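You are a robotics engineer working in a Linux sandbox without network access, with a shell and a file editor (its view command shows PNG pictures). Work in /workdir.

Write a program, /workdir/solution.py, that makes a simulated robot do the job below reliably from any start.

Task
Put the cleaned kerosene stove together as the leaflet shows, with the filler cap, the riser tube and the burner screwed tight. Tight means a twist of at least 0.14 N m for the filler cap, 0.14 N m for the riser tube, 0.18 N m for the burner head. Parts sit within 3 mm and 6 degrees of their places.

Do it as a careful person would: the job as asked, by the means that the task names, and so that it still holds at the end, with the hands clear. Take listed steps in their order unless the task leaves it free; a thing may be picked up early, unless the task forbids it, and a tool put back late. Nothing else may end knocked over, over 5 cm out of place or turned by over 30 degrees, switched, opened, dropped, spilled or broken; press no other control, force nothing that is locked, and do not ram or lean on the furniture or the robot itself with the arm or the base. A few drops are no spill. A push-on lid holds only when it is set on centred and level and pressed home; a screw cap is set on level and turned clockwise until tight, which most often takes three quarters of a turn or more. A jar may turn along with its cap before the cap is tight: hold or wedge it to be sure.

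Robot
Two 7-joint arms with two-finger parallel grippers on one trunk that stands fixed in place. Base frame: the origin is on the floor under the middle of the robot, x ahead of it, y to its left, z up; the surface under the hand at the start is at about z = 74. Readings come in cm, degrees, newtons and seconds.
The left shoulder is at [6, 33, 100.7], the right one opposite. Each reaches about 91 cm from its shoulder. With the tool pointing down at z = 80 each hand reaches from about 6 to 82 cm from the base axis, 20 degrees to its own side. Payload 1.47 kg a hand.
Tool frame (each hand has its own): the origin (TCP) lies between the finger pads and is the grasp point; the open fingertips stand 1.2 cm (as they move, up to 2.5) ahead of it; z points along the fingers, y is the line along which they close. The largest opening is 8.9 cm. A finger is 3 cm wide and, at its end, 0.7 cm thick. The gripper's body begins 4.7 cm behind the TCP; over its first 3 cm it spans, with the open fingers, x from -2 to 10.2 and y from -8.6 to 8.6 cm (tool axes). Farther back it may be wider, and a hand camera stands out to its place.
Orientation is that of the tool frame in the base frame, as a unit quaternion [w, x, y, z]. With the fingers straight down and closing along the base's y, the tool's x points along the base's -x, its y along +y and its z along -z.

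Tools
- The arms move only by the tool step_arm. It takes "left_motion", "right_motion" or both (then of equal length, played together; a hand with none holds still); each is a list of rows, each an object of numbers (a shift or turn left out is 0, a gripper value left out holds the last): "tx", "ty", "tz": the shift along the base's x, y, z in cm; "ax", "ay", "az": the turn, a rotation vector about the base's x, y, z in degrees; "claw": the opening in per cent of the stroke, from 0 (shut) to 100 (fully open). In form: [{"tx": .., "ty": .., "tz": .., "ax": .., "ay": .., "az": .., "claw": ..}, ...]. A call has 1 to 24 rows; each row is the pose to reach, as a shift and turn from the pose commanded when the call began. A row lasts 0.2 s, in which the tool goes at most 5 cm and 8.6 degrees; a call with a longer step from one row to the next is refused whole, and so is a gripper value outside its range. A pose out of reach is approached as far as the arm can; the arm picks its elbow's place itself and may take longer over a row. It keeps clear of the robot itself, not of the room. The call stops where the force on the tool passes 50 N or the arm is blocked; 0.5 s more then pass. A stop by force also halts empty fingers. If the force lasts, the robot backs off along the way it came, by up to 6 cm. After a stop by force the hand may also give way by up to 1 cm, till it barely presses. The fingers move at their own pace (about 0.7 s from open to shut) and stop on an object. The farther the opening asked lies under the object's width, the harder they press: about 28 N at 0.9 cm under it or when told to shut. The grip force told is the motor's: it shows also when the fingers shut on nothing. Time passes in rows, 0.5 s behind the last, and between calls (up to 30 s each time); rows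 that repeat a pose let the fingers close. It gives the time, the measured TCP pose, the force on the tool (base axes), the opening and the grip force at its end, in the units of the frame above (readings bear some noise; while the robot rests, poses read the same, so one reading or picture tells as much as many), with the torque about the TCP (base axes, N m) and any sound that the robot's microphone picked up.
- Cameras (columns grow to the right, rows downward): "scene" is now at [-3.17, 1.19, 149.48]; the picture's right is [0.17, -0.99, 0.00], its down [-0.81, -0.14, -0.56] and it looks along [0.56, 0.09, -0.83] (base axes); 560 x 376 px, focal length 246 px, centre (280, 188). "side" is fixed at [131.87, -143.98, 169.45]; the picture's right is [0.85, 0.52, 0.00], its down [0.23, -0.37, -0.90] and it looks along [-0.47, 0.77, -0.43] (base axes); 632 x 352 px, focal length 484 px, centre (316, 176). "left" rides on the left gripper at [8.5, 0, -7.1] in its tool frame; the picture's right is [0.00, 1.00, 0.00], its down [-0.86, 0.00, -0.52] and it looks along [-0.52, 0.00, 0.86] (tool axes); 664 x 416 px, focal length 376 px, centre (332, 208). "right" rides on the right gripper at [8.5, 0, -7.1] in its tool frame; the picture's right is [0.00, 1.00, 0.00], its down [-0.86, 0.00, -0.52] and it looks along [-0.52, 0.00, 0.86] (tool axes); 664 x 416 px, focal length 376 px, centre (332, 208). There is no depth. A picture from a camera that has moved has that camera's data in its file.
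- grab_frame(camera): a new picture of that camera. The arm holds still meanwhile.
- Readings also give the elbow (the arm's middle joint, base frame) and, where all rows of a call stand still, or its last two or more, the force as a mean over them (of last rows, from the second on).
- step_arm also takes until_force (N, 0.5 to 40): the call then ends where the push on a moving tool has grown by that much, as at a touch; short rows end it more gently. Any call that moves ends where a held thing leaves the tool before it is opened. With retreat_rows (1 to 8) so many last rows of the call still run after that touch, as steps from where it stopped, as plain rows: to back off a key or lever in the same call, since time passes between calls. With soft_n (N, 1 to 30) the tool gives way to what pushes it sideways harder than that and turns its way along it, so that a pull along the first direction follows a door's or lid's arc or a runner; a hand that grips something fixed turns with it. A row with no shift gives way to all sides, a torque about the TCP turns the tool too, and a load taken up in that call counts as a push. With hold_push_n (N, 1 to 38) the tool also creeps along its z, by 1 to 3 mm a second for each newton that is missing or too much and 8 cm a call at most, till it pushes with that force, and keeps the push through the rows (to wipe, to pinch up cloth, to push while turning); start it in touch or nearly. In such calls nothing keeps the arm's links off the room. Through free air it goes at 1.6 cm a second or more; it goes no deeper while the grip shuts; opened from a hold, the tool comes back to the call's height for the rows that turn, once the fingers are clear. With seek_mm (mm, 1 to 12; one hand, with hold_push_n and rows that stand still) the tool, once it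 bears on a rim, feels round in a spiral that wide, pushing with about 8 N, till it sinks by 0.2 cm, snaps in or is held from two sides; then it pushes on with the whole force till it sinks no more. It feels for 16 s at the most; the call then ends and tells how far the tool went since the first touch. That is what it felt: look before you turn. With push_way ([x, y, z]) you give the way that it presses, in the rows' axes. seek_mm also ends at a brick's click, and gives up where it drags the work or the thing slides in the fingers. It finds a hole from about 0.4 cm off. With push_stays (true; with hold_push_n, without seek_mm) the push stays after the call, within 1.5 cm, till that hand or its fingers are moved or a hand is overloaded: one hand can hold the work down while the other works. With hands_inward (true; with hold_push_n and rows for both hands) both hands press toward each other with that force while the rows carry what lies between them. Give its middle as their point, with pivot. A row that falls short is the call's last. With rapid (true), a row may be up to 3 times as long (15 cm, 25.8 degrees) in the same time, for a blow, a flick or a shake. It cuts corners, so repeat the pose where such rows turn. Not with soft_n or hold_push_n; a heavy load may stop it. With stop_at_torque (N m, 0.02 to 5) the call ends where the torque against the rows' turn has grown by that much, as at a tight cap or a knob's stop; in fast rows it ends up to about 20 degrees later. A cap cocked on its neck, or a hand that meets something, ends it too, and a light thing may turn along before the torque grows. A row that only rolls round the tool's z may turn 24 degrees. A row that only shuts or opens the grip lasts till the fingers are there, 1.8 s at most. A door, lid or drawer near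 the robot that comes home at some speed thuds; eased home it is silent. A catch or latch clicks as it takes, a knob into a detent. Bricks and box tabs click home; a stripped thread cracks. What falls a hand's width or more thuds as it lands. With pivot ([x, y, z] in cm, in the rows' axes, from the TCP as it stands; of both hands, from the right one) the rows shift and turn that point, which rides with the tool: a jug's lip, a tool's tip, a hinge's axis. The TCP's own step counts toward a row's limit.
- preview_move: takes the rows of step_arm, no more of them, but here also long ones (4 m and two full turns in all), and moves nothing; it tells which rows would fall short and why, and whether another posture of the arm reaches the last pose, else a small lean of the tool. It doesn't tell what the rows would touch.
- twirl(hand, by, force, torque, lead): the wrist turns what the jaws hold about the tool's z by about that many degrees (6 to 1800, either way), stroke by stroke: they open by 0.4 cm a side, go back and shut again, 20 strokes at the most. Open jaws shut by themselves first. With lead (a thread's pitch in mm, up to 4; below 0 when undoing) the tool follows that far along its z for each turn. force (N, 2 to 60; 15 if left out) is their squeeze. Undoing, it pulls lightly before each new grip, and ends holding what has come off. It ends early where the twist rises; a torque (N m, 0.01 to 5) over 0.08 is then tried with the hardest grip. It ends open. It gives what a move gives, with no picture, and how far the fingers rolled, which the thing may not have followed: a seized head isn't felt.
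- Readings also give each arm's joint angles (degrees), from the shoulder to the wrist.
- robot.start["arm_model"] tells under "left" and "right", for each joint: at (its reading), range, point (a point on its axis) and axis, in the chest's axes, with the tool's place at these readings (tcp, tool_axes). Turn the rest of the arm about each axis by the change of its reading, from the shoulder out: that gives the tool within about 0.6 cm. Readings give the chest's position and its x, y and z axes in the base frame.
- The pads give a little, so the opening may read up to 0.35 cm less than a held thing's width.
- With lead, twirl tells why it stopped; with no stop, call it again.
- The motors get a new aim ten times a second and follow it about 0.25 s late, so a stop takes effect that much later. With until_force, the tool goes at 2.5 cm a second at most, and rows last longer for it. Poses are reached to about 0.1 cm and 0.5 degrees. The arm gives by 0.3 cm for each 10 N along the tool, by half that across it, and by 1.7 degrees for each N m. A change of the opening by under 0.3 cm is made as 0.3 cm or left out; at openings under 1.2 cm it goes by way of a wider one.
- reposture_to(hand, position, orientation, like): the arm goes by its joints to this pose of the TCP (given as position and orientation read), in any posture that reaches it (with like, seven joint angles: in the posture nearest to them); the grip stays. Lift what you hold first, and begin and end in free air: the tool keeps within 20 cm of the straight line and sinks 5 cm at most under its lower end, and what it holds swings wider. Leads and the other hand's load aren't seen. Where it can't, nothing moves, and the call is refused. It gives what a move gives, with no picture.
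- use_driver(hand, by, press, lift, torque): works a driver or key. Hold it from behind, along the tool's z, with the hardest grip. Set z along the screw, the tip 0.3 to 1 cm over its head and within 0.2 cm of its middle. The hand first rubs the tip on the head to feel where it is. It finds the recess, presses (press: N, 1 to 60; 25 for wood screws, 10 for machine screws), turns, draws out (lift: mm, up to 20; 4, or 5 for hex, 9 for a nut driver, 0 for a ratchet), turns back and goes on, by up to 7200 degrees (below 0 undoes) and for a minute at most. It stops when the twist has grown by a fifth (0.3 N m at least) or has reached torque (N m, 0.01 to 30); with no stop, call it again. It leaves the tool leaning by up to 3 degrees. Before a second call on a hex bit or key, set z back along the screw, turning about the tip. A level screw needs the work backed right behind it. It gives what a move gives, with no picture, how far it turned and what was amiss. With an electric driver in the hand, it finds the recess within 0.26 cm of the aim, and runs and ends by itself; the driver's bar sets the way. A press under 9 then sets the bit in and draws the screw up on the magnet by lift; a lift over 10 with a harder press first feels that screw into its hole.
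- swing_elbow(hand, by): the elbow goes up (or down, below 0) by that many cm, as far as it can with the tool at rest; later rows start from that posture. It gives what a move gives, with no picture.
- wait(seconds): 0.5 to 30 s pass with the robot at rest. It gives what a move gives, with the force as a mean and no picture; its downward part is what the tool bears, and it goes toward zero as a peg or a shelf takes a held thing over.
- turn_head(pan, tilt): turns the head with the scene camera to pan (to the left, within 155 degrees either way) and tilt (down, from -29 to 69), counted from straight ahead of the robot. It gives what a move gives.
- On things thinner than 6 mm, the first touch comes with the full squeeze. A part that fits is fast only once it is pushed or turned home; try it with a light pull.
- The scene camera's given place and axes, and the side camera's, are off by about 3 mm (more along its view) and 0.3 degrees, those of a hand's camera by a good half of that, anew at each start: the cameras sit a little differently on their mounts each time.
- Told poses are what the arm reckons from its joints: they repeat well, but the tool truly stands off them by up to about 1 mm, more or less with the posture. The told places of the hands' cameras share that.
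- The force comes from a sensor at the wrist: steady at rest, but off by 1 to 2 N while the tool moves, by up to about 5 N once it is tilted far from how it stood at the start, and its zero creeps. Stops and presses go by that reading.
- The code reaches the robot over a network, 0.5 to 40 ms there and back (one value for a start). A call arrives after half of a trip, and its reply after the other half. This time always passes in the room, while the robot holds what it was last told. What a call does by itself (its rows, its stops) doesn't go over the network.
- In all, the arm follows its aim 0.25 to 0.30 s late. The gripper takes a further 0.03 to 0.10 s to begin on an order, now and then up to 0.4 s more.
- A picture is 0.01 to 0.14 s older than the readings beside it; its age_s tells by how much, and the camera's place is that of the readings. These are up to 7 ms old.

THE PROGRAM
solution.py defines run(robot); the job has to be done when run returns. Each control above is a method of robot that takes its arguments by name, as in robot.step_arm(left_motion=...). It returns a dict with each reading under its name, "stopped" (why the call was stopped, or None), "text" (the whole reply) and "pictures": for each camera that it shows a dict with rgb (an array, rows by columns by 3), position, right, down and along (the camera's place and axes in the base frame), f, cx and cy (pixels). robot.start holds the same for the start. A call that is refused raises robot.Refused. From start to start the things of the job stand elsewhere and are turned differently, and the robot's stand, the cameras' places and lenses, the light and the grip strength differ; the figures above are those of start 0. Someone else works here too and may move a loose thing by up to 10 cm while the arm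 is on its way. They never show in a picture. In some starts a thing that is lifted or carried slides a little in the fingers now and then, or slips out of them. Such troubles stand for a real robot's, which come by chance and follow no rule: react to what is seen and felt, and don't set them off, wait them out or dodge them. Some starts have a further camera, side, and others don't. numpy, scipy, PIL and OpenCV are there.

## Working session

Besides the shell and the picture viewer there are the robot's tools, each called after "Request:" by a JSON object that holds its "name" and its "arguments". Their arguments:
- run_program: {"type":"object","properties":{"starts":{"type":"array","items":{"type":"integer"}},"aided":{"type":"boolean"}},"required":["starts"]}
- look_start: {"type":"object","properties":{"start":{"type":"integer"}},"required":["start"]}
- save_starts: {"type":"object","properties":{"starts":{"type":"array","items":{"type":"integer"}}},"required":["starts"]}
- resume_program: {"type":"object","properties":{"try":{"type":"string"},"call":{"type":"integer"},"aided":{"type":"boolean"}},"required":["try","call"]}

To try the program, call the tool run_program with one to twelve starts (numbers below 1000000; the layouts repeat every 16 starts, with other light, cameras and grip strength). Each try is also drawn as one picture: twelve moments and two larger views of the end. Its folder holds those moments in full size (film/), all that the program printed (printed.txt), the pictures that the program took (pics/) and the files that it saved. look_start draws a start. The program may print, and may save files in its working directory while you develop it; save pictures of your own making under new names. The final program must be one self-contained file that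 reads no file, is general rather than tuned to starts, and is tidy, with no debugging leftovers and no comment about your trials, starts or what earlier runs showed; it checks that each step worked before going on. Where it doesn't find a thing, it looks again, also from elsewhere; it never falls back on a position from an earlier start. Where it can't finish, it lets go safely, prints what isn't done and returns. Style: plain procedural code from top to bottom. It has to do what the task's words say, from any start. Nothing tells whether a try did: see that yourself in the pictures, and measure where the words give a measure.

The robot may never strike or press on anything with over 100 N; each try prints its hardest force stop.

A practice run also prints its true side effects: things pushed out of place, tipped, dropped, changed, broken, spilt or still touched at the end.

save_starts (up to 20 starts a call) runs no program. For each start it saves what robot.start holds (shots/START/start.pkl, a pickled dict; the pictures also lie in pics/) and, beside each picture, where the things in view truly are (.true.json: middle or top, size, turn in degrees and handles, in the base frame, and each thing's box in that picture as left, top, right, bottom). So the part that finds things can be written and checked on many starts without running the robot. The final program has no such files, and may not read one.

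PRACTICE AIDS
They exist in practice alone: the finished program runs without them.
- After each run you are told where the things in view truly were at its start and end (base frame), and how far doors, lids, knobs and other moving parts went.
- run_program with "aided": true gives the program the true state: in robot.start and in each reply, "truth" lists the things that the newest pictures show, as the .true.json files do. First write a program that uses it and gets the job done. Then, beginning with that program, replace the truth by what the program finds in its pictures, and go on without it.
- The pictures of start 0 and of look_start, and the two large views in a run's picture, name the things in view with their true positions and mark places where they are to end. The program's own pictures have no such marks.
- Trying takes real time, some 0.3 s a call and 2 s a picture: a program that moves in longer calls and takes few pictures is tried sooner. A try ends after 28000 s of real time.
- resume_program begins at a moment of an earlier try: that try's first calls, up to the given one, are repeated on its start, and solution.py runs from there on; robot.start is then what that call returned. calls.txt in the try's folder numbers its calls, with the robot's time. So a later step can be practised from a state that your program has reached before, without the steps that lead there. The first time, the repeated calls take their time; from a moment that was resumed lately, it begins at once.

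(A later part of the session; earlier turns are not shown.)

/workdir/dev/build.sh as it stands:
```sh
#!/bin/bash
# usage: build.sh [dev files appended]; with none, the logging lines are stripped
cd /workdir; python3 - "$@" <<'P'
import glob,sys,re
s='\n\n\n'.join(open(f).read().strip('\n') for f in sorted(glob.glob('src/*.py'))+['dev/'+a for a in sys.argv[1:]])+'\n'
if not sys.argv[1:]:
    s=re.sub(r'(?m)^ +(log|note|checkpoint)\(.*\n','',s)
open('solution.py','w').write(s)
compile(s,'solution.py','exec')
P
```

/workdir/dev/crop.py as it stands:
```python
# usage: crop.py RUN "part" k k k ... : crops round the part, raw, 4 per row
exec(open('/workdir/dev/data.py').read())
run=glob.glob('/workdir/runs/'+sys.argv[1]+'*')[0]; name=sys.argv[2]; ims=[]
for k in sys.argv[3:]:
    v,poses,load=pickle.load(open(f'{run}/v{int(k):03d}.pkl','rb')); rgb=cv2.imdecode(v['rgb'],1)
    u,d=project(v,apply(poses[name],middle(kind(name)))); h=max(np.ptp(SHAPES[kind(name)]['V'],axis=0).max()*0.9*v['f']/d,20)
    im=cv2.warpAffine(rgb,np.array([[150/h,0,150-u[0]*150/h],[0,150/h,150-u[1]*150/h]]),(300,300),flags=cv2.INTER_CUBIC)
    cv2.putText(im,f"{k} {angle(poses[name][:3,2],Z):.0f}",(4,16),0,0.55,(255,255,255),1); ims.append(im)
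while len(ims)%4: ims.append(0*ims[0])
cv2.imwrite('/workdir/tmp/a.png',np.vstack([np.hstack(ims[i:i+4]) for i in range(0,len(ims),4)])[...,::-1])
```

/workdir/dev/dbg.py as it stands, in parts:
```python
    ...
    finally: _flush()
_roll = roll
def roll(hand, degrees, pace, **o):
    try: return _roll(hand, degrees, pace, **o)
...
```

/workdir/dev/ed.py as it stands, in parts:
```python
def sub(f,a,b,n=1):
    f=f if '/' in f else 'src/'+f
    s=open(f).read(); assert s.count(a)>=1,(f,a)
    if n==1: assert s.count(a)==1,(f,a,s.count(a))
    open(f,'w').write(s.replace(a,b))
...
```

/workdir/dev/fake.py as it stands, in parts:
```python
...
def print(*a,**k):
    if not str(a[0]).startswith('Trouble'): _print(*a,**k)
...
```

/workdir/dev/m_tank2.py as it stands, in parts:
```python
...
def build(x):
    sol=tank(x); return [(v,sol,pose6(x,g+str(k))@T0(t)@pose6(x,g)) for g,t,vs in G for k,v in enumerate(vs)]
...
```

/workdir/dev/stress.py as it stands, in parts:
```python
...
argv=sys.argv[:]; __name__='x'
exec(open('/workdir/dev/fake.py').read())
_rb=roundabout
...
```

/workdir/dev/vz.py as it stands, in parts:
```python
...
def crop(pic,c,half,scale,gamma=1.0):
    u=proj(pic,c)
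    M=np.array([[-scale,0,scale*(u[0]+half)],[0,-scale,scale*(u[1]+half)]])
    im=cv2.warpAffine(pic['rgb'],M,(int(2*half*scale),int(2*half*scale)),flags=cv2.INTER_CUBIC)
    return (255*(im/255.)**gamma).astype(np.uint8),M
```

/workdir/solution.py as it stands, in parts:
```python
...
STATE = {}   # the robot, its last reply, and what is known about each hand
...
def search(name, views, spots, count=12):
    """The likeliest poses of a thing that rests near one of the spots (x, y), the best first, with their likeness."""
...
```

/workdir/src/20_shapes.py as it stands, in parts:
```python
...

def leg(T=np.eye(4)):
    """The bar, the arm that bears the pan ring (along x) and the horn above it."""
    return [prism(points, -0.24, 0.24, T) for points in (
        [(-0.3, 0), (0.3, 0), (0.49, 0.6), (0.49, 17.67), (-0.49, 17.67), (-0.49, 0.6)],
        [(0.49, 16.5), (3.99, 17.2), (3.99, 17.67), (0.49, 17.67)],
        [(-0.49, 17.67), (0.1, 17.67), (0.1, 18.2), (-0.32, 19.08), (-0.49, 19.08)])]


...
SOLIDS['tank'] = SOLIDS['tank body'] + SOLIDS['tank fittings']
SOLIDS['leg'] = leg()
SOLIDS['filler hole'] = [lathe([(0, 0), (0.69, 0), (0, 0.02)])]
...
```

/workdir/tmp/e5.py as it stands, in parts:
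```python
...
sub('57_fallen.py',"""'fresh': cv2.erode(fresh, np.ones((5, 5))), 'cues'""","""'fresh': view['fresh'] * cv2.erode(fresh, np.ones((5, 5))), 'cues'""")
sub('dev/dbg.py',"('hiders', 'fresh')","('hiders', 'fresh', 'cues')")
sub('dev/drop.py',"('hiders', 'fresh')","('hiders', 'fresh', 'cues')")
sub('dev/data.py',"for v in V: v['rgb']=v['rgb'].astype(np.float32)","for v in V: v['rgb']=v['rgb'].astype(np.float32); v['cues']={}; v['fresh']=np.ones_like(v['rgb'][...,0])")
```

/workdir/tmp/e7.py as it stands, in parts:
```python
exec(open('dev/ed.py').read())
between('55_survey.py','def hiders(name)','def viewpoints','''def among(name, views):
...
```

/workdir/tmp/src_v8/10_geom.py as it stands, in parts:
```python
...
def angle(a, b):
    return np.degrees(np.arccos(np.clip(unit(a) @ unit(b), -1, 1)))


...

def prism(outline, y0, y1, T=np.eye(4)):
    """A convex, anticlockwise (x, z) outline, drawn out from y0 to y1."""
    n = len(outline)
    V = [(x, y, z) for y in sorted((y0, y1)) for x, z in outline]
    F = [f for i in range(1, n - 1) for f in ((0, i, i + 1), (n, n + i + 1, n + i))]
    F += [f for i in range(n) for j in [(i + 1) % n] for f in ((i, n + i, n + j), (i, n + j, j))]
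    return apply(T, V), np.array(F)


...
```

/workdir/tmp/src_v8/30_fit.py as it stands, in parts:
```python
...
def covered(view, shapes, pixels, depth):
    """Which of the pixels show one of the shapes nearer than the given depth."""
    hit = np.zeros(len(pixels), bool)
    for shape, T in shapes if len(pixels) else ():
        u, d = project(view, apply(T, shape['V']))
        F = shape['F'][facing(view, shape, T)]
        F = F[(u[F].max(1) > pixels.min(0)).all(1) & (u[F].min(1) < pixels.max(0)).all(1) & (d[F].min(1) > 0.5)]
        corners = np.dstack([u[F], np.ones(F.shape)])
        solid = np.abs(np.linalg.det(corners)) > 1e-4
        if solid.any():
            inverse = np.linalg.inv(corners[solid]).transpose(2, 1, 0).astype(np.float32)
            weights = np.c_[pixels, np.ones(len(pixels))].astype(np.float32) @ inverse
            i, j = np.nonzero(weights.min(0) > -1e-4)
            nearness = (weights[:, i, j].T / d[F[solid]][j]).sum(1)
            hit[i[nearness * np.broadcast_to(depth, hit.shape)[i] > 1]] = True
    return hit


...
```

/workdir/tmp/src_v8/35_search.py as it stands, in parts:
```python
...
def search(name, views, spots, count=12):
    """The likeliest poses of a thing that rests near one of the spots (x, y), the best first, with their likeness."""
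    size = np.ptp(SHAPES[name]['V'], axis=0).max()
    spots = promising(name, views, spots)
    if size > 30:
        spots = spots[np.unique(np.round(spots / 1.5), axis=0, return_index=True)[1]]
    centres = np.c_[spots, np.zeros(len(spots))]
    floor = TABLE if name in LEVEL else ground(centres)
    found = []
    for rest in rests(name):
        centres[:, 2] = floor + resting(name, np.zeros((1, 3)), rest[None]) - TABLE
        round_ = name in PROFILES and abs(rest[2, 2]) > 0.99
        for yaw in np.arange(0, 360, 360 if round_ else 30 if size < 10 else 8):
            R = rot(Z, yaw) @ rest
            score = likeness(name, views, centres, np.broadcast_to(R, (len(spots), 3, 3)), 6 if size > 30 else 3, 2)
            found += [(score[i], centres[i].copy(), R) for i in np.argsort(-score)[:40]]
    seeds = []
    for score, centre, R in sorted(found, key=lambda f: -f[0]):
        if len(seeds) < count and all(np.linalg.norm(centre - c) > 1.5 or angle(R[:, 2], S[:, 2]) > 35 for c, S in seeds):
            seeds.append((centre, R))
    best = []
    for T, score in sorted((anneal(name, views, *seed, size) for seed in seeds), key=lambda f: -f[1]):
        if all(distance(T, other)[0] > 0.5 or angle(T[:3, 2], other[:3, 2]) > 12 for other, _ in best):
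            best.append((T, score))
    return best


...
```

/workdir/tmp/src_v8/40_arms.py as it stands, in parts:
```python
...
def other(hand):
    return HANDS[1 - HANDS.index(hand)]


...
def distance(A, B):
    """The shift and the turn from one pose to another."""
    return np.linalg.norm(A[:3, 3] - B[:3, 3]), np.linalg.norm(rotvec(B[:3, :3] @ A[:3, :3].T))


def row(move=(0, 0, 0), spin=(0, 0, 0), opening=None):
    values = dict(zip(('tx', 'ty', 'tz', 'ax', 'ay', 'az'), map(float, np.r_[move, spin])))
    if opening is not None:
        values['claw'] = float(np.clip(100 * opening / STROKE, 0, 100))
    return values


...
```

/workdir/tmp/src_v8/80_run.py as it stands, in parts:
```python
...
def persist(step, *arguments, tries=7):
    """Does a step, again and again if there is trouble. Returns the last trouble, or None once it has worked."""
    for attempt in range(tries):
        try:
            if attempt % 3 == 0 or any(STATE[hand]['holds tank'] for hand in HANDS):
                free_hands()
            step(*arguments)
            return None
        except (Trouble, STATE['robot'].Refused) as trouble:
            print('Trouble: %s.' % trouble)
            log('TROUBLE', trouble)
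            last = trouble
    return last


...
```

Request:
{"name": "run_program", "arguments": {"starts": [146,148,149,152,153,156], "aided": true}}

```text
start 146: the program ran to its end; ended at 499 s after 204 calls; force stops 0; side effects: none; picture: runs/034_start146/film.png
truly, at the start (base frame, cm): stove tank middle [47.4, 9.6, 79.4], turned -101.0 degrees; spirit cup middle [33.5, -20.0, 75.4], turned -90.0 degrees; flame ring middle [46.3, -6.6, 75.5], turned -74.0 degrees; flame cap middle [40.3, -22.9, 75.9], turned 136.0 degrees; pump plunger middle [42.2, 36.2, 78.4], turned 59.0 degrees; stove leg middle [37.5, 29.7, 84.3], turned -84.0 degrees; stove leg middle [43.0, 30.3, 84.3], turned -84.0 degrees; stove leg middle [48.4, 30.8, 84.3], turned -84.0 degrees; pan ring middle [54.0, -20.0, 76.1], turned -90.0 degrees; filler cap middle [41.0, -29.0, 75.6], turned -90.0 degrees; riser tube middle [33.5, -28.5, 77.1], turned -90.0 degrees; burner head middle [37.7, -11.4, 77.2], turned 28.0 degrees; burner parts board middle [46.5, -20.0, 74.8], turned -90.0 degrees; leg rack middle [45.7, 32.6, 75.9], turned -84.0 degrees; stove leaflet middle [78.0, -24.0, 87.3], turned -102.0 degrees
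truly, at the end (base frame, cm): stove tank middle [47.4, 9.6, 79.4], turned -101.0 degrees; spirit cup middle [33.5, -20.0, 75.4], turned -90.0 degrees; flame ring middle [46.3, -6.6, 75.5], turned -74.0 degrees; flame cap middle [40.3, -22.9, 75.9], turned 136.0 degrees; pump plunger middle [42.2, 36.2, 78.4], turned 59.0 degrees; stove leg middle [37.5, 29.7, 84.3], turned -84.0 degrees; stove leg middle [43.0, 30.3, 84.3], turned -84.0 degrees; stove leg middle [48.4, 30.8, 84.3], turned -84.0 degrees; pan ring middle [54.0, -20.0, 76.1], turned -90.0 degrees; filler cap middle [49.3, 3.9, 82.2], turned 92.0 degrees; riser tube middle [33.5, -28.5, 77.1], turned -90.0 degrees; burner head middle [37.7, -11.4, 77.2], turned 28.0 degrees
Trouble: the filler cap slipped out of the fingers.
Trouble: the filler cap is no longer where it was seen.
The stove is put together.

start 148: the program ran to its end; ended at 381 s after 174 calls; force stops 0; side effects: none; picture: runs/034_start148/film.png
truly, at the start (base frame, cm): stove tank middle [44.4, 15.1, 79.4], turned -94.0 degrees; spirit cup middle [27.5, -13.6, 75.4], turned -91.0 degrees; flame ring middle [36.1, -6.3, 75.7], turned -91.0 degrees; flame cap middle [33.4, -13.8, 75.9], turned -84.0 degrees; pump plunger middle [41.3, 46.7, 77.6], turned 177.0 degrees; stove leg middle [34.4, 34.9, 84.3], turned -90.0 degrees; stove leg middle [39.9, 34.8, 84.3], turned -90.0 degrees; stove leg middle [45.3, 34.8, 84.3], turned -90.0 degrees; pan ring middle [48.0, -14.0, 76.1], turned -91.0 degrees; filler cap middle [34.8, -22.7, 75.6], turned -91.0 degrees; riser tube middle [27.6, -20.6, 76.1], turned -174.0 degrees; burner head middle [29.0, -2.4, 77.2], turned -15.0 degrees; leg rack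 middle [42.9, 36.8, 75.9], turned -90.0 degrees; burner parts board middle [40.5, -13.8, 74.8], turned -91.0 degrees; yellow school t-shirt middle [72.9, 27.0, 77.5], its own corners (two of the hem, then the upper outer ends) [[64.8, 27.5, 74.2], [72.4, 29.3, 74.1], [74.5, 17.2, 74.1], [66.8, 34.3, 74.3]], the middle of its top edge [82.1, 21.7, 74.2], 17% lying open; stove leaflet middle [72.4, -11.2, 87.3], turned -96.0 degrees
truly, at the end (base frame, cm): stove tank middle [44.3, 15.1, 79.4], turned -94.0 degrees; spirit cup middle [27.5, -13.6, 75.4], turned -91.0 degrees; flame ring middle [36.1, -6.3, 75.7], turned -91.0 degrees; flame cap middle [33.4, -13.8, 75.9], turned -84.0 degrees; pump plunger middle [41.3, 46.7, 77.6], turned 177.0 degrees; stove leg middle [34.4, 34.9, 84.3], turned -90.0 degrees; stove leg middle [39.9, 34.8, 84.3], turned -90.0 degrees; stove leg middle [45.3, 34.8, 84.3], turned -90.0 degrees; pan ring middle [48.0, -14.0, 76.1], turned -91.0 degrees; filler cap middle [46.9, 9.7, 82.2], turned 2.0 degrees; riser tube middle [27.5, -20.7, 76.2], turned -162.0 degrees; burner head middle [29.0, -2.4, 77.2], turned -15.0 degrees; leg rack middle [42.9, 36.8, 75.9], turned -90.0 degrees
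Trouble: the filler cap slipped out of the fingers.
The stove is put together.

start 149: the program ran to its end; ended at 276 s after 136 calls; force stops 0; side effects: none; picture: runs/034_start149/film.png
truly, at the start (base frame, cm): stove tank middle [51.7, 13.3, 79.4], turned -64.0 degrees; spirit cup middle [41.7, -13.7, 75.4], turned -136.0 degrees; flame ring middle [52.0, -7.5, 75.7], turned -90.0 degrees; flame cap middle [51.0, -16.0, 75.9], turned -90.0 degrees; pump plunger middle [70.2, 38.4, 77.6], turned 160.0 degrees; stove leg middle [47.1, 35.4, 84.3], turned -90.0 degrees; stove leg middle [52.6, 35.4, 84.3], turned -90.0 degrees; stove leg middle [58.1, 35.4, 84.3], turned -90.0 degrees; pan ring middle [64.0, -15.0, 76.1], turned -90.0 degrees; filler cap middle [51.0, -24.0, 75.6], turned -90.0 degrees; riser tube middle [40.9, -22.5, 76.1], turned -127.0 degrees; burner head middle [40.7, -4.7, 77.2], turned -32.0 degrees; burner parts board middle [56.5, -15.0, 74.8], turned -90.0 degrees; leg rack middle [55.6, 37.4, 75.9], turned -90.0 degrees
truly, at the end (base frame, cm): stove tank middle [51.8, 13.3, 79.4], turned -64.0 degrees; spirit cup middle [41.7, -13.7, 75.4], turned -137.0 degrees; flame ring middle [52.0, -7.5, 75.7], turned -90.0 degrees; flame cap middle [51.0, -16.0, 75.9], turned -90.0 degrees; pump plunger middle [70.2, 38.4, 77.6], turned 160.0 degrees; stove leg middle [47.1, 35.4, 84.3], turned -90.0 degrees; stove leg middle [52.6, 35.4, 84.3], turned -90.0 degrees; stove leg middle [58.1, 35.4, 84.3], turned -90.0 degrees; pan ring middle [64.0, -15.0, 76.1], turned -90.0 degrees; filler cap middle [56.8, 9.9, 82.2], turned -91.0 degrees; riser tube middle [40.9, -22.5, 76.1], turned -127.0 degrees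; burner head middle [40.7, -4.7, 77.2], turned -32.0 degrees
Trouble: the fingers missed the filler cap.
The stove is put together.

start 152: the program ran to its end; ended at 491 s after 222 calls; force stops 0; side effects: none; picture: runs/034_start152/film.png
truly, at the start (base frame, cm): stove tank middle [47.5, 14.3, 79.4], turned -102.0 degrees; spirit cup middle [32.5, -16.0, 75.4], turned 77.0 degrees; flame ring middle [42.0, -7.5, 75.7], turned -90.0 degrees; flame cap middle [39.1, -17.5, 75.9], turned 88.0 degrees; pump plunger middle [57.4, 48.2, 77.6], turned -157.0 degrees; stove leg middle [40.1, 34.9, 84.3], turned -91.0 degrees; stove leg middle [45.6, 34.7, 84.3], turned -91.0 degrees; stove leg middle [51.1, 34.6, 84.3], turned -91.0 degrees; pan ring middle [54.0, -15.0, 76.1], turned -90.0 degrees; filler cap middle [40.2, -22.9, 75.6], turned -123.0 degrees; riser tube middle [33.5, -23.5, 77.1], turned -90.0 degrees; burner head middle [30.6, -6.6, 77.2], turned 73.0 degrees; leg rack middle [48.7, 36.7, 75.9], turned -91.0 degrees; burner parts board middle [46.5, -15.0, 74.8], turned -90.0 degrees; stove leaflet middle [78.9, -21.9, 87.3], turned -103.0 degrees; yellow school t-shirt middle [77.9, 27.0, 77.5], its own corners (two of the hem, then the upper outer ends) [[69.8, 27.5, 74.2], [77.4, 29.3, 74.1], [79.5, 17.2, 74.1], [71.8, 34.3, 74.3]], the middle of its top edge [87.1, 21.7, 74.2], 17% lying open
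truly, at the end (base frame, cm): stove tank middle [47.5, 14.3, 79.4], turned -102.0 degrees; spirit cup middle [32.5, -16.0, 75.4], turned 77.0 degrees; flame ring middle [42.0, -7.5, 75.7], turned -90.0 degrees; flame cap middle [39.1, -17.5, 75.9], turned 88.0 degrees; pump plunger middle [57.4, 48.2, 77.6], turned -157.0 degrees; stove leg middle [40.1, 34.9, 84.3], turned -91.0 degrees; stove leg middle [45.6, 34.7, 84.3], turned -91.0 degrees; stove leg middle [51.1, 34.6, 84.3], turned -91.0 degrees; pan ring middle [54.0, -15.0, 76.1], turned -90.0 degrees; filler cap middle [49.3, 8.6, 82.2], turned 53.0 degrees; riser tube middle [33.5, -23.5, 77.1], turned -90.0 degrees; burner head middle [30.6, -6.6, 77.2], turned 73.0 degrees
Trouble: the filler cap slipped out of the fingers.
Trouble: the filler cap slipped out of the fingers.
The stove is put together.

start 153: the program ran to its end; ended at 246 s after 129 calls; force stops 0; side effects: none; picture: runs/034_start153/film.png
truly, at the start (base frame, cm): stove tank middle [42.3, 12.6, 79.4], turned 177.0 degrees; spirit cup middle [27.6, -13.3, 75.4], turned -93.0 degrees; flame ring middle [35.2, -5.2, 75.7], turned 84.0 degrees; flame cap middle [31.3, -25.5, 75.9], turned 70.0 degrees; pump plunger middle [52.1, 48.1, 75.3], turned 179.0 degrees; stove leg middle [39.9, 34.1, 84.3], turned -89.0 degrees; stove leg middle [45.4, 34.3, 84.3], turned -89.0 degrees; stove leg middle [50.9, 34.4, 84.3], turned -89.0 degrees; pan ring middle [48.0, -14.5, 76.1], turned -93.0 degrees; filler cap middle [34.8, -19.9, 75.6], turned 126.0 degrees; riser tube middle [29.5, -19.7, 76.2], turned -83.0 degrees; burner head middle [26.1, -1.4, 77.2], turned -159.0 degrees; burner parts board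 middle [40.5, -14.0, 74.8], turned -93.0 degrees; leg rack middle [48.3, 36.4, 75.9], turned -89.0 degrees; stove leaflet middle [74.1, -19.4, 87.3], turned -102.0 degrees; yellow school t-shirt middle [72.9, 27.0, 77.5], its own corners (two of the hem, then the upper outer ends) [[64.8, 27.5, 74.2], [72.4, 29.3, 74.1], [74.5, 17.2, 74.1], [66.8, 34.3, 74.3]], the middle of its top edge [82.1, 21.7, 74.2], 17% lying open
truly, at the end (base frame, cm): stove tank middle [42.3, 12.6, 79.4], turned 177.0 degrees; spirit cup middle [27.6, -13.3, 75.4], turned -93.0 degrees; flame ring middle [35.2, -5.2, 75.7], turned 84.0 degrees; flame cap middle [31.3, -25.5, 75.9], turned 70.0 degrees; pump plunger middle [52.1, 48.1, 75.3], turned 179.0 degrees; stove leg middle [39.9, 34.1, 84.3], turned -89.0 degrees; stove leg middle [45.4, 34.3, 84.3], turned -89.0 degrees; stove leg middle [50.9, 34.4, 84.3], turned -89.0 degrees; pan ring middle [48.0, -14.5, 76.1], turned -93.0 degrees; filler cap middle [36.9, 9.9, 82.2], turned 138.0 degrees; riser tube middle [29.5, -19.7, 76.2], turned -84.0 degrees; burner head middle [26.1, -1.4, 77.2], turned -159.0 degrees
The stove is put together.

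start 156: the program ran to its end; ended at 332 s after 163 calls; force stops 0; side effects: none; picture: runs/034_start156/film.png
truly, at the start (base frame, cm): stove tank middle [44.9, 11.2, 79.4], turned -6.0 degrees; spirit cup middle [38.5, -15.0, 75.4], turned -90.0 degrees; flame ring middle [64.6, -1.3, 75.4], turned 172.0 degrees; flame cap middle [45.6, -15.0, 75.9], turned 154.0 degrees; pump plunger middle [64.4, 49.3, 77.6], turned -57.0 degrees; stove leg middle [44.6, 32.1, 84.3], turned -86.0 degrees; stove leg middle [50.1, 32.5, 84.3], turned -86.0 degrees; stove leg middle [55.5, 32.9, 84.3], turned -86.0 degrees; pan ring middle [59.0, -15.0, 76.1], turned -90.0 degrees; filler cap middle [46.0, -24.0, 75.6], turned -90.0 degrees; riser tube middle [38.5, -23.5, 77.1], turned -90.0 degrees; burner head middle [36.8, -6.9, 77.2], turned -109.0 degrees; burner parts board middle [51.5, -15.0, 74.8], turned -90.0 degrees; leg rack middle [52.9, 34.8, 75.9], turned -86.0 degrees; stove leaflet middle [84.1, -16.0, 87.3], turned -101.0 degrees
truly, at the end (base frame, cm): stove tank middle [44.9, 11.2, 79.4], turned -7.0 degrees; spirit cup middle [38.5, -15.0, 75.4], turned -90.0 degrees; flame ring middle [64.6, -1.3, 75.4], turned 172.0 degrees; flame cap middle [45.6, -15.0, 75.9], turned 154.0 degrees; pump plunger middle [64.4, 49.3, 77.6], turned -57.0 degrees; stove leg middle [44.6, 32.1, 84.3], turned -86.0 degrees; stove leg middle [50.1, 32.5, 84.3], turned -86.0 degrees; stove leg middle [55.5, 32.9, 84.3], turned -86.0 degrees; pan ring middle [59.0, -15.0, 76.1], turned -90.0 degrees; filler cap middle [50.4, 13.6, 82.2], turned -69.0 degrees; riser tube middle [38.5, -23.5, 77.1], turned -90.0 degrees; burner head middle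 [36.8, -6.9, 77.2], turned -109.0 degrees
Trouble: the filler cap slipped out of the fingers.
The stove is put together.
```

```bash
cd /workdir && for s in 146 148 149 152 156; do echo "== $s"; grep -E "LOCATED|INVERT|seen filler|^plan|TROUBLE|^took|tightened" runs/034_start$s/log.txt | cut -c1-125 | tail -n +2; done; grep -B8 -A3 "TROUBLE" runs/034_start149/log.txt | cut -c1-170
```

```text
== 146
  seen filler cap 0.8 [ 40.95 -29.02  75.6 ] tilt 0.0 
plan right 0.8 2.86 4.9 tilt 0 lean 0 False
took filler cap True 2.92 2.86 [-0.04  0.01  0.02]
TROUBLE the filler cap slipped out of the fingers
LOCATED filler cap True [28.38 -5.5  75.  ] 0 true [([28.4, -5.5, 74.8], 180, 0.2)]
  seen filler cap 0.63 [28.38 -5.53 74.8 ] tilt 180.0 
plan left -0.36 2.86 4.9 tilt 35 lean 145 True
TROUBLE the filler cap is no longer where it was seen
  seen filler cap 0.72 [35.6  -2.29 74.8 ] tilt 180.0 
  seen filler cap 0.68 [35.63 -2.32 74.8 ] tilt 180.0 
plan right -0.48 2.86 4.9 tilt 35 lean 145 True
took filler cap True 2.92 2.86 [0.04 0.01 0.  ]
  seen filler cap 0.71 [30.56 -0.94 75.42] tilt 90.0 
plan right -0.07 2.86 4.9 tilt 30 lean 60 False
took filler cap True 2.83 2.86 [ 0.05 -0.02  0.03]
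tightened filler cap [0.  0.  0.  0.  0.  0.  0.  0.2] height 0.07
== 148
  seen filler cap 0.83 [ 34.86 -22.7   75.61] tilt 0.1 
plan left 0.8 2.86 4.9 tilt 0 lean 0 False
took filler cap True 2.87 2.86 [ 0.02 -0.07 -0.04]
TROUBLE the filler cap slipped out of the fingers
LOCATED filler cap True [25.85  2.72 75.42] 87 true [([25.8, 2.7, 75.4], 87, 0.1)]
  seen filler cap 0.53 [25.83  2.75 75.42] tilt 90.0 
plan right -0.01 2.86 4.9 tilt 30 lean 60 False
took filler cap True 2.83 2.86 [ 0.   -0.    0.04]
tightened filler cap [0.   0.   0.   0.   0.   0.   0.   0.21] height 0.07
== 149
  seen filler cap 0.84 [ 50.96 -24.11  75.64] tilt 0.1 
plan right 0.78 2.86 4.9 tilt 0 lean 0 False
took filler cap True 1.87 2.86 [-0.02 -0.01  0.01]
TROUBLE the fingers missed the filler cap
  seen filler cap 0.83 [ 45.84 -22.75  75.63] tilt 0.1 
  seen filler cap 0.84 [ 45.78 -22.73  75.61] tilt 0.1 
plan left 0.72 2.86 4.9 tilt 0 lean 0 False
took filler cap True 2.95 2.86 [-0.06  0.01  0.02]
tightened filler cap [0.   0.   0.   0.   0.   0.   0.   0.21] height 0.07
== 152
  seen filler cap 0.79 [ 40.3  -22.9   75.62] tilt 0.1 
plan right 0.79 2.86 4.9 tilt 0 lean 0 False
took filler cap True 2.94 2.86 [-0.05 -0.04 -0.03]
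TROUBLE the filler cap slipped out of the fingers
LOCATED filler cap True [ 42.66 -23.94  75.64] 0 true [([42.6, -24.0, 75.6], 0, 0.1)]
  seen filler cap 0.69 [ 42.68 -23.94  75.6 ] tilt 0.0 
plan left 0.75 2.86 4.9 tilt 0 lean 0 False
took filler cap True 2.94 2.86 [0.01 0.03 0.04]
TROUBLE the filler cap slipped out of the fingers
LOCATED filler cap True [31.57  3.7  75.44] 87 true [([31.5, 3.7, 75.4], 87, 0.1)]
  seen filler cap 0.67 [31.55  3.75 75.42] tilt 90.0 
plan right 0.0 2.86 3.8 tilt 45 lean 45 False
took filler cap True 2.85 2.86 [ 0.02  0.04 -0.  ]
tightened filler cap [0.  0.  0.  0.  0.  0.  0.  0.2] height 0.08
== 156
  seen filler cap 0.86 [ 45.92 -24.09  75.59] tilt 0.1 
plan right 0.8 2.86 4.9 tilt 0 lean 0 False
took filler cap True 2.92 2.86 [-0.02  0.02  0.06]
TROUBLE the filler cap slipped out of the fingers
LOCATED filler cap True [ 46.66 -24.46  75.66] 1 true [([46.7, -24.4, 75.6], 0, 0.1)]
  seen filler cap 0.78 [ 46.7  -24.41  75.6 ] tilt 0.0 
plan left 0.73 2.86 4.9 tilt 0 lean 0 False
took filler cap True 2.96 2.86 [-0.01 -0.   -0.01]
tightened filler cap [0.  0.  0.  0.  0.  0.  0.  0.2] height 0.07
33 look right
  last look 0.75 [-0.06 -0.01 -0.06] 0.1
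34 step r  p[ 50.95 -24.09  81.18] f[-0.1 -0.1  0.1] m[ 0.03 -0.01  0.01] g4.88/0 
35 step r {'until_force': 4} p[ 50.96 -24.09  77.67] f[0.2 0.3 0.2] m[-0.04  0.02  0.01] g4.88/0 
36 step r  p[ 50.95 -24.09  77.67] f[0.2 0.3 0.2] m[-0.04  0.03  0.  ] g1.87/0 
took filler cap True 1.87 2.86 [-0.02 -0.01  0.01]
37 step r  p[ 50.96 -24.09  77.67] f[0.2 0.3 0.2] m[-0.03  0.02  0.  ] g4.88/0 
38 step r  p[ 50.94 -24.06  82.74] f[ 0.4 -0.1  0.3] m[0.02 0.06 0.  ] g4.88/0 
TROUBLE the fingers missed the filler cap
39 repo r  p[ 54.63 -23.45  87.34] f[ 0.2 -0.1  0.1] m[ 0.03  0.02 -0.01] g4.88/0 
40 step r  p[ 54.58 -23.45  87.3 ] f[ 0.3  0.1 -0.1] m[0.   0.04 0.  ] g8.87/0 
41 look right
```

```bash
cd /workdir && cp -r src tmp/src_v9 && python3 - <<'E'
exec(open('dev/ed.py').read())
sub('src/80_run.py','''    """Does a step, again and again if there is trouble. Returns the last trouble, or None once it has worked."""
''','''    """Does a step, again and again if there is trouble. Returns the last trouble, or None once it has worked.

    A fit or a search that has nothing to go by ends in a ValueError or an IndexError.
    """
''')
sub('src/80_run.py',"except (Trouble, STATE['robot'].Refused) as trouble:","except (Trouble, STATE['robot'].Refused, ValueError, IndexError) as trouble:")
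E
dev/build.sh && python3 - <<'E'
import ast,re,builtins,collections
s=open('/workdir/solution.py').read(); t=ast.parse(s)
print(len(s.split('\n')),'lines; longest',max(map(len,s.split('\n'))))
loads=collections.Counter(n.id for n in ast.walk(t) if isinstance(n,ast.Name) and isinstance(n.ctx,ast.Load))
top=set()
for n in t.body:
    if isinstance(n,(ast.FunctionDef,ast.ClassDef)): top.add(n.name)
    elif isinstance(n,ast.Assign): top|={x.id for g in n.targets for x in ast.walk(g) if isinstance(x,ast.Name)}
    elif isinstance(n,(ast.Import,ast.ImportFrom)): top|={(a.asname or a.name) for a in n.names}
print('unused top',[n for n in top if not loads[n]])
for f in t.body:
    if isinstance(f,ast.FunctionDef):
        st={n.id for n in ast.walk(f) if isinstance(n,ast.Name) and isinstance(n.ctx,ast.Store)}|{a.arg for n in ast.walk(f) if isinstance(n,ast.arguments) for a in n.args+n.kwonlyargs+[x for x in (n.vararg,n.kwarg) if x]}|{n.name for n in ast.walk(f) if isinstance(n,(ast.FunctionDef,ast.ExceptHandler)) and n is not f and n.name}
        ld={n.id for n in ast.walk(f) if isinstance(n,ast.Name) and isinstance(n.ctx,ast.Load)}
        if st-ld-{'_'}: print(f.name,'unused',st-ld-{'_'})
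        if ld-st-top-set(dir(builtins)): print(f.name,'UNDEFINED',ld-st-top-set(dir(builtins)))
        if st&top: print(f.name,'shadows',st&top)
print([l for l in s.split('\n') if re.search(r'\b(log|note|checkpoint|open|pickle|truth)\(',l) and 'np.log' not in l])
E
grep -n "#" solution.py | cut -c1-150
```

```text
2047 lines; longest 140
unused top ['run']
prism shadows {'outline'}
fingertip shadows {'gap'}
finger_shape shadows {'gap'}
knuckle_shape shadows {'gap'}
hand_boxes shadows {'gap'}
covered shadows {'inverse'}
templates shadows {'roll'}
search shadows {'other'}
posture shadows {'roll'}
row shadows {'move'}
play shadows {'options'}
move shadows {'options'}
detours shadows {'roll'}
find_all shadows {'leg'}
tumbled shadows {'roll'}
grasp shadows {'roll'}
grasps shadows {'roll'}
alike shadows {'roll'}
places_to_lay shadows {'leg'}
hand_over shadows {'roll'}
lookout shadows {'roll'}
holds shadows {'roll'}
plan_turning shadows {'roll'}
roll shadows {'options'}
[]
18:STATE = {}   # the robot, its last reply, and what is known about each hand
19:POSES = {}   # where each thing was last seen
22:# ------------------------------------------------------------------ geometry
23:# Lengths are in cm and angles in degrees. A pose is a 4 x 4 matrix.
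128:# -------------------------------------------------------------------- shapes
129:# A part's origin is the middle of its foot and its z points up as it is mounted.
153:# Places in the tank's frame, whose x points the way of the pump tube.
238:# ------------------------------------------------------- fitting shapes to edges
239:# A view is a picture with its camera's pose 'T', with the shapes that may hide something
240:# in it, 'hiders', as (mesh, pose) pairs, and with a mask of the pixels whose edges count, 'fresh'.
381:# ------------------------------------------------------------ searching for things
617:# ---------------------------------------------------------------------- arms
776:# ------------------------------------------------------------------- cameras
817:# -------------------------------------------------------------------- travel
821:SWEEPS = np.array([0.5, 0.5, 0.4, 0.4, 0.2, 0.2, 0.1])   # how far a degree of each joint counts
1076:# ------------------------------------------------------------ finding things
1083:SURE, FOUND, LIKELY = 0.5, 0.35, 0.3   # merits of a sighting
1294:# -------------------------------------------------------------- fallen parts
1435:# ------------------------------------------------------------------ grasping
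1437:# Grips: the width, the height of the grip's middle, how far the fingertips reach beyond it,
1438:# and by how much the tool may lean off the part's axis.
1614:    deeper = 0.3 * sideways(name, G)   # a lying leg is so flat that the fingertips must touch the ground
1756:# ------------------------------------------------------------------ mounting
1761:# For each part: its place in the tank's frame, how far above that it first meets what takes it,
1762:# and how far above that it comes to rest when it is only set on.
1984:# ------------------------------------------------------------------- the job
```

```bash
cd /workdir && python3 - <<'E'
import re,glob
def edit(f,fn):
    s=open(f).read(); t=fn(s)
    if t!=s: open(f,'w').write(t)
for f in glob.glob('src/*.py')+['dev/dbg.py','dev/tumble.py','dev/drop.py','dev/fake.py','dev/stress.py']:
    edit(f,lambda s: re.sub(r'(?<![\w.])options\(','workable(',re.sub(r'(?<![\w.])roll\(','roll_tool(',s)).replace('_roll = roll\n','_roll = roll_tool\n'))
edit('src/20_shapes.py',lambda s: re.sub(r'\bgap\b','opening',s).replace("def leg(T=np.eye(4)):","def leg_solids():").replace("prism(points, -0.24, 0.24, T)","prism(points, -0.24, 0.24)").replace("SOLIDS['leg'] = leg()","SOLIDS['leg'] = leg_solids()"))
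edit('src/10_geom.py',lambda s: s.replace("def prism(outline,","def prism(corners,").replace("n = len(outline)","n = len(corners)").replace("for x, z in outline]","for x, z in corners]"))
edit('src/30_fit.py',lambda s: s.replace("inverse = np.linalg.inv(corners","to_weights = np.linalg.inv(corners").replace("@ inverse\n","@ to_weights\n"))
edit('src/35_search.py',lambda s: s.replace("distance(T, other)[0] > 0.5 or angle(T[:3, 2], other[:3, 2]) > 12 for other, _ in best","distance(T, P)[0] > 0.5 or angle(T[:3, 2], P[:3, 2]) > 12 for P, _ in best"))
edit('src/40_arms.py',lambda s: s.replace("def row(move=(0, 0, 0)","def row(way=(0, 0, 0)").replace("np.r_[move, spin]","np.r_[way, spin]"))
E
grep -n "row(move\|move=" src/*.py dev/*.py; dev/build.sh && cat > dev/lint.py <<'E'
import ast,re,builtins,collections
s=open('/workdir/solution.py').read(); t=ast.parse(s)
print(len(s.split('\n')),'lines; longest',max(map(len,s.split('\n'))))
loads=collections.Counter(n.id for n in ast.walk(t) if isinstance(n,ast.Name) and isinstance(n.ctx,ast.Load))
top=set()
for n in t.body:
    if isinstance(n,(ast.FunctionDef,ast.ClassDef)): top.add(n.name)
    elif isinstance(n,ast.Assign): top|={x.id for g in n.targets for x in ast.walk(g) if isinstance(x,ast.Name)}
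    elif isinstance(n,(ast.Import,ast.ImportFrom)): top|={(a.asname or a.name) for a in n.names}
print('unused top',[n for n in top if not loads[n]])
for f in t.body:
    if isinstance(f,ast.FunctionDef):
        st={n.id for n in ast.walk(f) if isinstance(n,ast.Name) and isinstance(n.ctx,ast.Store)}|{a.arg for n in ast.walk(f) if isinstance(n,ast.arguments) for a in n.args+n.kwonlyargs+[x for x in (n.vararg,n.kwarg) if x]}|{n.name for n in ast.walk(f) if isinstance(n,(ast.FunctionDef,ast.ExceptHandler)) and n is not f and n.name}
        ld={n.id for n in ast.walk(f) if isinstance(n,ast.Name) and isinstance(n.ctx,ast.Load)}
        if st-ld-{'_'}: print(f.name,'unused',st-ld-{'_'})
        if ld-st-top-set(dir(builtins)): print(f.name,'UNDEFINED',ld-st-top-set(dir(builtins)))
        if st&top: print(f.name,'shadows',st&top)
E
python3 dev/lint.py; cp solution.py tmp/final_v10.py
```

```text
2047 lines; longest 140
unused top ['run']
```

Request:
{"name": "run_program", "arguments": {"starts": [160,161,162,163,164,165,166,167,168,169]}}

```text
start 160: the simulator could not run this start; take another

start 161: the program did not end by itself; ended at 43 s after 26 calls; force stops 0; side effects: none; picture: runs/035_start161/film.png
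truly, at the start (base frame, cm): stove tank middle [43.2, 1.7, 79.4], turned 2.0 degrees; spirit cup middle [34.4, -26.3, 75.4], turned -64.0 degrees; flame ring middle [42.0, -17.5, 75.7], turned -90.0 degrees; flame cap middle [41.0, -26.0, 75.9], turned -90.0 degrees; pump plunger middle [32.7, 32.9, 77.6], turned -111.0 degrees; stove leg middle [44.6, 23.9, 84.3], turned -76.0 degrees; stove leg middle [50.0, 25.2, 84.3], turned -76.0 degrees; stove leg middle [55.3, 26.5, 84.3], turned -76.0 degrees; pan ring middle [54.0, -25.0, 76.1], turned -90.0 degrees; filler cap middle [41.0, -34.0, 75.6], turned -90.0 degrees; riser tube middle [34.2, -42.7, 75.2], turned 67.0 degrees; burner head middle [33.4, -14.2, 77.2], turned 45.0 degrees; leg rack middle [52.4, 27.9, 75.9], turned -76.0 degrees; burner parts board middle [46.5, -25.0, 74.8], turned -90.0 degrees; yellow school t-shirt middle [77.9, 17.0, 77.5], its own corners (two of the hem, then the upper outer ends) [[69.8, 17.5, 74.2], [77.4, 19.3, 74.1], [79.5, 7.2, 74.1], [71.8, 24.3, 74.3]], the middle of its top edge [87.1, 11.7, 74.2], 17% lying open
truly, at the end (base frame, cm): stove tank middle [43.2, 1.7, 79.4], turned 2.0 degrees; spirit cup middle [34.4, -26.3, 75.4], turned -64.0 degrees; flame ring middle [42.0, -17.5, 75.7], turned -90.0 degrees; flame cap middle [41.0, -26.0, 75.9], turned -90.0 degrees; pump plunger middle [32.7, 32.9, 77.6], turned -111.0 degrees; stove leg middle [44.6, 23.9, 84.3], turned -76.0 degrees; stove leg middle [50.0, 25.2, 84.3], turned -76.0 degrees; stove leg middle [55.3, 26.5, 84.3], turned -76.0 degrees; pan ring middle [54.0, -25.0, 76.1], turned -90.0 degrees; filler cap middle [41.0, -34.0, 75.6], turned -90.0 degrees; riser tube middle [34.2, -42.7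, 75.2], turned 67.0 degrees; burner head middle [33.4, -14.2, 77.2], turned 45.0 degrees; burner parts board middle [46.5, -25.0, 74.8], turned -90.0 degrees

start 162: the simulator could not run this start; take another

start 163: the simulator could not run this start; take another

start 164: the program ran to its end; ended at 1097 s after 538 calls; force stops 0; side effects: none; picture: runs/035_start164/film.png
truly, at the start (base frame, cm): stove tank middle [44.4, 15.1, 79.4], turned -94.0 degrees; spirit cup middle [27.5, -13.6, 75.4], turned -91.0 degrees; flame ring middle [36.1, -6.3, 75.7], turned -91.0 degrees; flame cap middle [33.4, -13.8, 75.9], turned -84.0 degrees; pump plunger middle [41.3, 46.7, 77.6], turned 177.0 degrees; stove leg middle [34.4, 34.9, 84.3], turned -90.0 degrees; stove leg middle [39.9, 34.8, 84.3], turned -90.0 degrees; stove leg middle [45.3, 34.8, 84.3], turned -90.0 degrees; pan ring middle [48.0, -14.0, 76.1], turned -91.0 degrees; filler cap middle [34.8, -22.7, 75.6], turned -91.0 degrees; riser tube middle [27.6, -20.6, 76.1], turned -174.0 degrees; burner head middle [29.0, -2.4, 77.2], turned -15.0 degrees; burner parts board middle [40.5, -13.8, 74.8], turned -91.0 degrees; leg rack middle [42.9, 36.8, 75.9], turned -90.0 degrees; stove leaflet middle [72.4, -11.2, 87.3], turned -96.0 degrees
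truly, at the end (base frame, cm): stove tank middle [44.7, 14.9, 79.4], turned -94.0 degrees; spirit cup middle [44.6, 14.9, 86.4], turned -75.0 degrees; flame ring middle [44.6, 15.0, 90.5], turned -77.0 degrees; flame cap middle [44.6, 14.9, 91.4], turned -71.0 degrees; pump plunger middle [35.6, 15.6, 83.7], turned 126.0 degrees; stove leg middle [41.4, 21.6, 85.1], turned 116.0 degrees; stove leg middle [52.0, 14.4, 85.1], turned -4.0 degrees; stove leg middle [40.4, 8.8, 85.1], turned -124.0 degrees; pan ring middle [44.6, 15.0, 93.8], turned -52.0 degrees; burner head middle [44.6, 14.9, 88.6], turned 14.0 degrees; leg rack middle [42.9, 36.8, 75.9], turned -90.0 degrees
The stove is put together.

start 165: the program ran to its end; ended at 1138 s after 552 calls; force stops 0; side effects: none; picture: runs/035_start165/film.png
truly, at the start (base frame, cm): stove tank middle [51.7, 13.3, 79.4], turned -64.0 degrees; spirit cup middle [41.7, -13.7, 75.4], turned -136.0 degrees; flame ring middle [52.0, -7.5, 75.7], turned -90.0 degrees; flame cap middle [51.0, -16.0, 75.9], turned -90.0 degrees; pump plunger middle [70.2, 38.4, 77.6], turned 160.0 degrees; stove leg middle [47.1, 35.4, 84.3], turned -90.0 degrees; stove leg middle [52.6, 35.4, 84.3], turned -90.0 degrees; stove leg middle [58.1, 35.4, 84.3], turned -90.0 degrees; pan ring middle [64.0, -15.0, 76.1], turned -90.0 degrees; filler cap middle [51.0, -24.0, 75.6], turned -90.0 degrees; riser tube middle [40.9, -22.5, 76.1], turned -127.0 degrees; burner head middle [40.7, -4.7, 77.2], turned -32.0 degrees; burner parts board middle [56.5, -15.0, 74.8], turned -90.0 degrees; leg rack middle [55.6, 37.4, 75.9], turned -90.0 degrees
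truly, at the end (base frame, cm): stove tank middle [51.6, 13.3, 79.4], turned -64.0 degrees; spirit cup middle [51.6, 13.2, 86.4], turned -113.0 degrees; flame ring middle [51.7, 13.3, 90.5], turned -79.0 degrees; flame cap middle [51.6, 13.3, 91.4], turned -62.0 degrees; pump plunger middle [43.5, 9.4, 83.7], turned 56.0 degrees; stove leg middle [45.4, 17.5, 85.1], turned 146.0 degrees; stove leg middle [58.3, 16.6, 85.1], turned 26.0 degrees; stove leg middle [51.0, 5.8, 85.1], turned -94.0 degrees; pan ring middle [51.6, 13.3, 93.8], turned -56.0 degrees; filler cap middle [56.6, 10.0, 82.2], turned -78.0 degrees; riser tube middle [51.6, 13.3, 84.8], turned -60.0 degrees; burner head middle [51.6, 13.3, 88.6], turned -22.0 degrees
Trouble: the fingers missed the filler cap.
The stove is put together.

start 166: the program ran to its end; ended at 1079 s after 527 calls; force stops 0; side effects: none; picture: runs/035_start166/film.png
truly, at the start (base frame, cm): stove tank middle [53.1, 14.4, 79.4], turned -79.0 degrees; spirit cup middle [37.9, -16.3, 75.4], turned -91.0 degrees; flame ring middle [55.8, -3.3, 75.5], turned 168.0 degrees; flame cap middle [45.4, -17.5, 75.9], turned -91.0 degrees; pump plunger middle [58.1, 41.0, 78.4], turned 169.0 degrees; stove leg middle [48.9, 34.4, 84.3], turned -85.0 degrees; stove leg middle [54.4, 34.9, 84.3], turned -85.0 degrees; stove leg middle [59.9, 35.3, 84.3], turned -85.0 degrees; pan ring middle [58.4, -16.8, 76.1], turned -91.0 degrees; filler cap middle [45.2, -25.5, 75.6], turned -91.0 degrees; riser tube middle [39.2, -22.7, 76.1], turned 105.0 degrees; burner head middle [36.7, -3.9, 77.2], turned -136.0 degrees; burner parts board middle [50.9, -16.6, 74.8], turned -91.0 degrees
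truly, at the end (base frame, cm): stove tank middle [53.3, 14.4, 79.4], turned -80.0 degrees; spirit cup middle [53.3, 14.3, 86.4], turned -64.0 degrees; flame ring middle [53.4, 14.3, 90.5], turned 155.0 degrees; flame cap middle [53.3, 14.3, 91.4], turned -34.0 degrees; pump plunger middle [44.4, 12.7, 83.7], turned 91.0 degrees; stove leg middle [48.4, 20.0, 85.1], turned 130.0 degrees; stove leg middle [60.6, 15.9, 85.1], turned 10.0 degrees; stove leg middle [50.8, 7.4, 85.1], turned -110.0 degrees; pan ring middle [53.3, 14.3, 93.8], turned -52.0 degrees; filler cap middle [57.2, 9.8, 82.2], turned -36.0 degrees; burner head middle [53.3, 14.4, 88.6], turned -121.0 degrees
The stove is put together.

start 167: the program ran to its end; ended at 1210 s after 551 calls; force stops 0; side effects: none; picture: runs/035_start167/film.png
truly, at the start (base frame, cm): stove tank middle [58.4, 12.7, 79.4], turned 13.0 degrees; spirit cup middle [43.5, -15.0, 75.4], turned -90.0 degrees; flame ring middle [52.0, -7.5, 75.7], turned -90.0 degrees; flame cap middle [50.9, -18.4, 75.9], turned -28.0 degrees; pump plunger middle [59.7, 42.4, 78.4], turned 118.0 degrees; stove leg middle [48.2, 35.6, 84.3], turned -91.0 degrees; stove leg middle [53.7, 35.5, 84.3], turned -91.0 degrees; stove leg middle [59.2, 35.5, 84.3], turned -91.0 degrees; pan ring middle [64.0, -15.0, 76.1], turned -90.0 degrees; filler cap middle [52.1, -25.7, 75.6], turned -5.0 degrees; riser tube middle [47.0, -26.2, 76.1], turned -24.0 degrees; burner head middle [43.5, -6.5, 77.2], turned -90.0 degrees; burner parts board middle [56.5, -15.0, 74.8], turned -90.0 degrees; leg rack middle [56.7, 37.5, 75.9], turned -91.0 degrees
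truly, at the end (base frame, cm): stove tank middle [58.2, 12.4, 79.4], turned 13.0 degrees; spirit cup middle [58.2, 12.3, 86.4], turned -73.0 degrees; flame ring middle [58.3, 12.3, 90.5], turned -65.0 degrees; flame cap middle [58.2, 12.4, 91.4], turned -14.0 degrees; pump plunger middle [60.3, 3.6, 83.7], turned 110.0 degrees; stove leg middle [52.8, 7.3, 85.1], turned -137.0 degrees; stove leg middle [56.7, 19.7, 85.1], turned 103.0 degrees; stove leg middle [65.4, 10.3, 85.1], turned -17.0 degrees; pan ring middle [58.2, 12.4, 93.8], turned -70.0 degrees; filler cap middle [62.6, 16.4, 82.2], turned 48.0 degrees; riser tube middle [58.2, 12.4, 84.8], turned -148.0 degrees; burner head middle [58.2, 12.4, 88.6], turned -154.0 degrees
Trouble: the fingers missed the burner head.
The stove is put together.

start 168: the program ran to its end; ended at 1013 s after 511 calls; force stops 0; side effects: none; picture: runs/035_start168/film.png
truly, at the start (base frame, cm): stove tank middle [47.5, 14.3, 79.4], turned -102.0 degrees; spirit cup middle [32.5, -16.0, 75.4], turned 77.0 degrees; flame ring middle [42.0, -7.5, 75.7], turned -90.0 degrees; flame cap middle [39.1, -17.5, 75.9], turned 88.0 degrees; pump plunger middle [57.4, 48.2, 77.6], turned -157.0 degrees; stove leg middle [40.1, 34.9, 84.3], turned -91.0 degrees; stove leg middle [45.6, 34.7, 84.3], turned -91.0 degrees; stove leg middle [51.1, 34.6, 84.3], turned -91.0 degrees; pan ring middle [54.0, -15.0, 76.1], turned -90.0 degrees; filler cap middle [40.2, -22.9, 75.6], turned -123.0 degrees; riser tube middle [33.5, -23.5, 77.1], turned -90.0 degrees; burner head middle [30.6, -6.6, 77.2], turned 73.0 degrees; leg rack middle [48.7, 36.7, 75.9], turned -91.0 degrees; burner parts board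 middle [46.5, -15.0, 74.8], turned -90.0 degrees; yellow school t-shirt middle [77.9, 27.0, 77.5], its own corners (two of the hem, then the upper outer ends) [[69.8, 27.5, 74.2], [77.4, 29.3, 74.1], [79.5, 17.2, 74.1], [71.8, 34.3, 74.3]], the middle of its top edge [87.1, 21.7, 74.2], 17% lying open; stove leaflet middle [78.9, -21.9, 87.3], turned -103.0 degrees
truly, at the end (base frame, cm): stove tank middle [47.8, 14.0, 79.4], turned -102.0 degrees; spirit cup middle [47.8, 14.0, 86.4], turned 98.0 degrees; flame ring middle [47.8, 14.0, 90.5], turned -61.0 degrees; flame cap middle [47.7, 14.0, 91.4], turned 126.0 degrees; pump plunger middle [38.9, 15.9, 83.7], turned 161.0 degrees; stove leg middle [45.5, 21.1, 85.1], turned 108.0 degrees; stove leg middle [55.1, 12.5, 85.1], turned -12.0 degrees; stove leg middle [42.6, 8.4, 85.1], turned -132.0 degrees; pan ring middle [47.7, 14.0, 93.8], turned -54.0 degrees; filler cap middle [49.6, 8.3, 82.2], turned -69.0 degrees; burner head middle [47.7, 14.0, 88.6], turned 98.0 degrees
The stove is put together.

start 169: the simulator could not run this start; take another
```

```bash
cd /workdir && ls -d runs/035_*; ls runs/035_start161; echo ---; cat runs/035_start161/printed.txt; echo ---; tail -4 runs/035_start161/calls.txt | cut -c1-200; echo ---; dmesg 2>/dev/null | grep -iE "oom|killed process|out of memory" | tail -12; free -m; df -h /workdir /tmp | cat; cmp solution.py tmp/final_v10.py && echo same
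```

```text
runs/035_start160
runs/035_start161
runs/035_start162
runs/035_start163
runs/035_start164
runs/035_start165
runs/035_start166
runs/035_start167
runs/035_start168
runs/035_start169
calls.txt
film
film.png
pics
printed.txt
solution.py
---
---
23 36.5 s grab_frame
24 42.0 s reposture_to
25 43.3 s step_arm
26 43.3 s grab_frame
---
               total        used        free      shared  buff/cache   available
Mem:            3984         345        3670          13         185        3639
Swap:              0           0           0
Filesystem      Size  Used Avail Use% Mounted on
/dev/vda        252G  8.7G   73G  11% /
/dev/vda        252G  8.7G   73G  11% /
same
```

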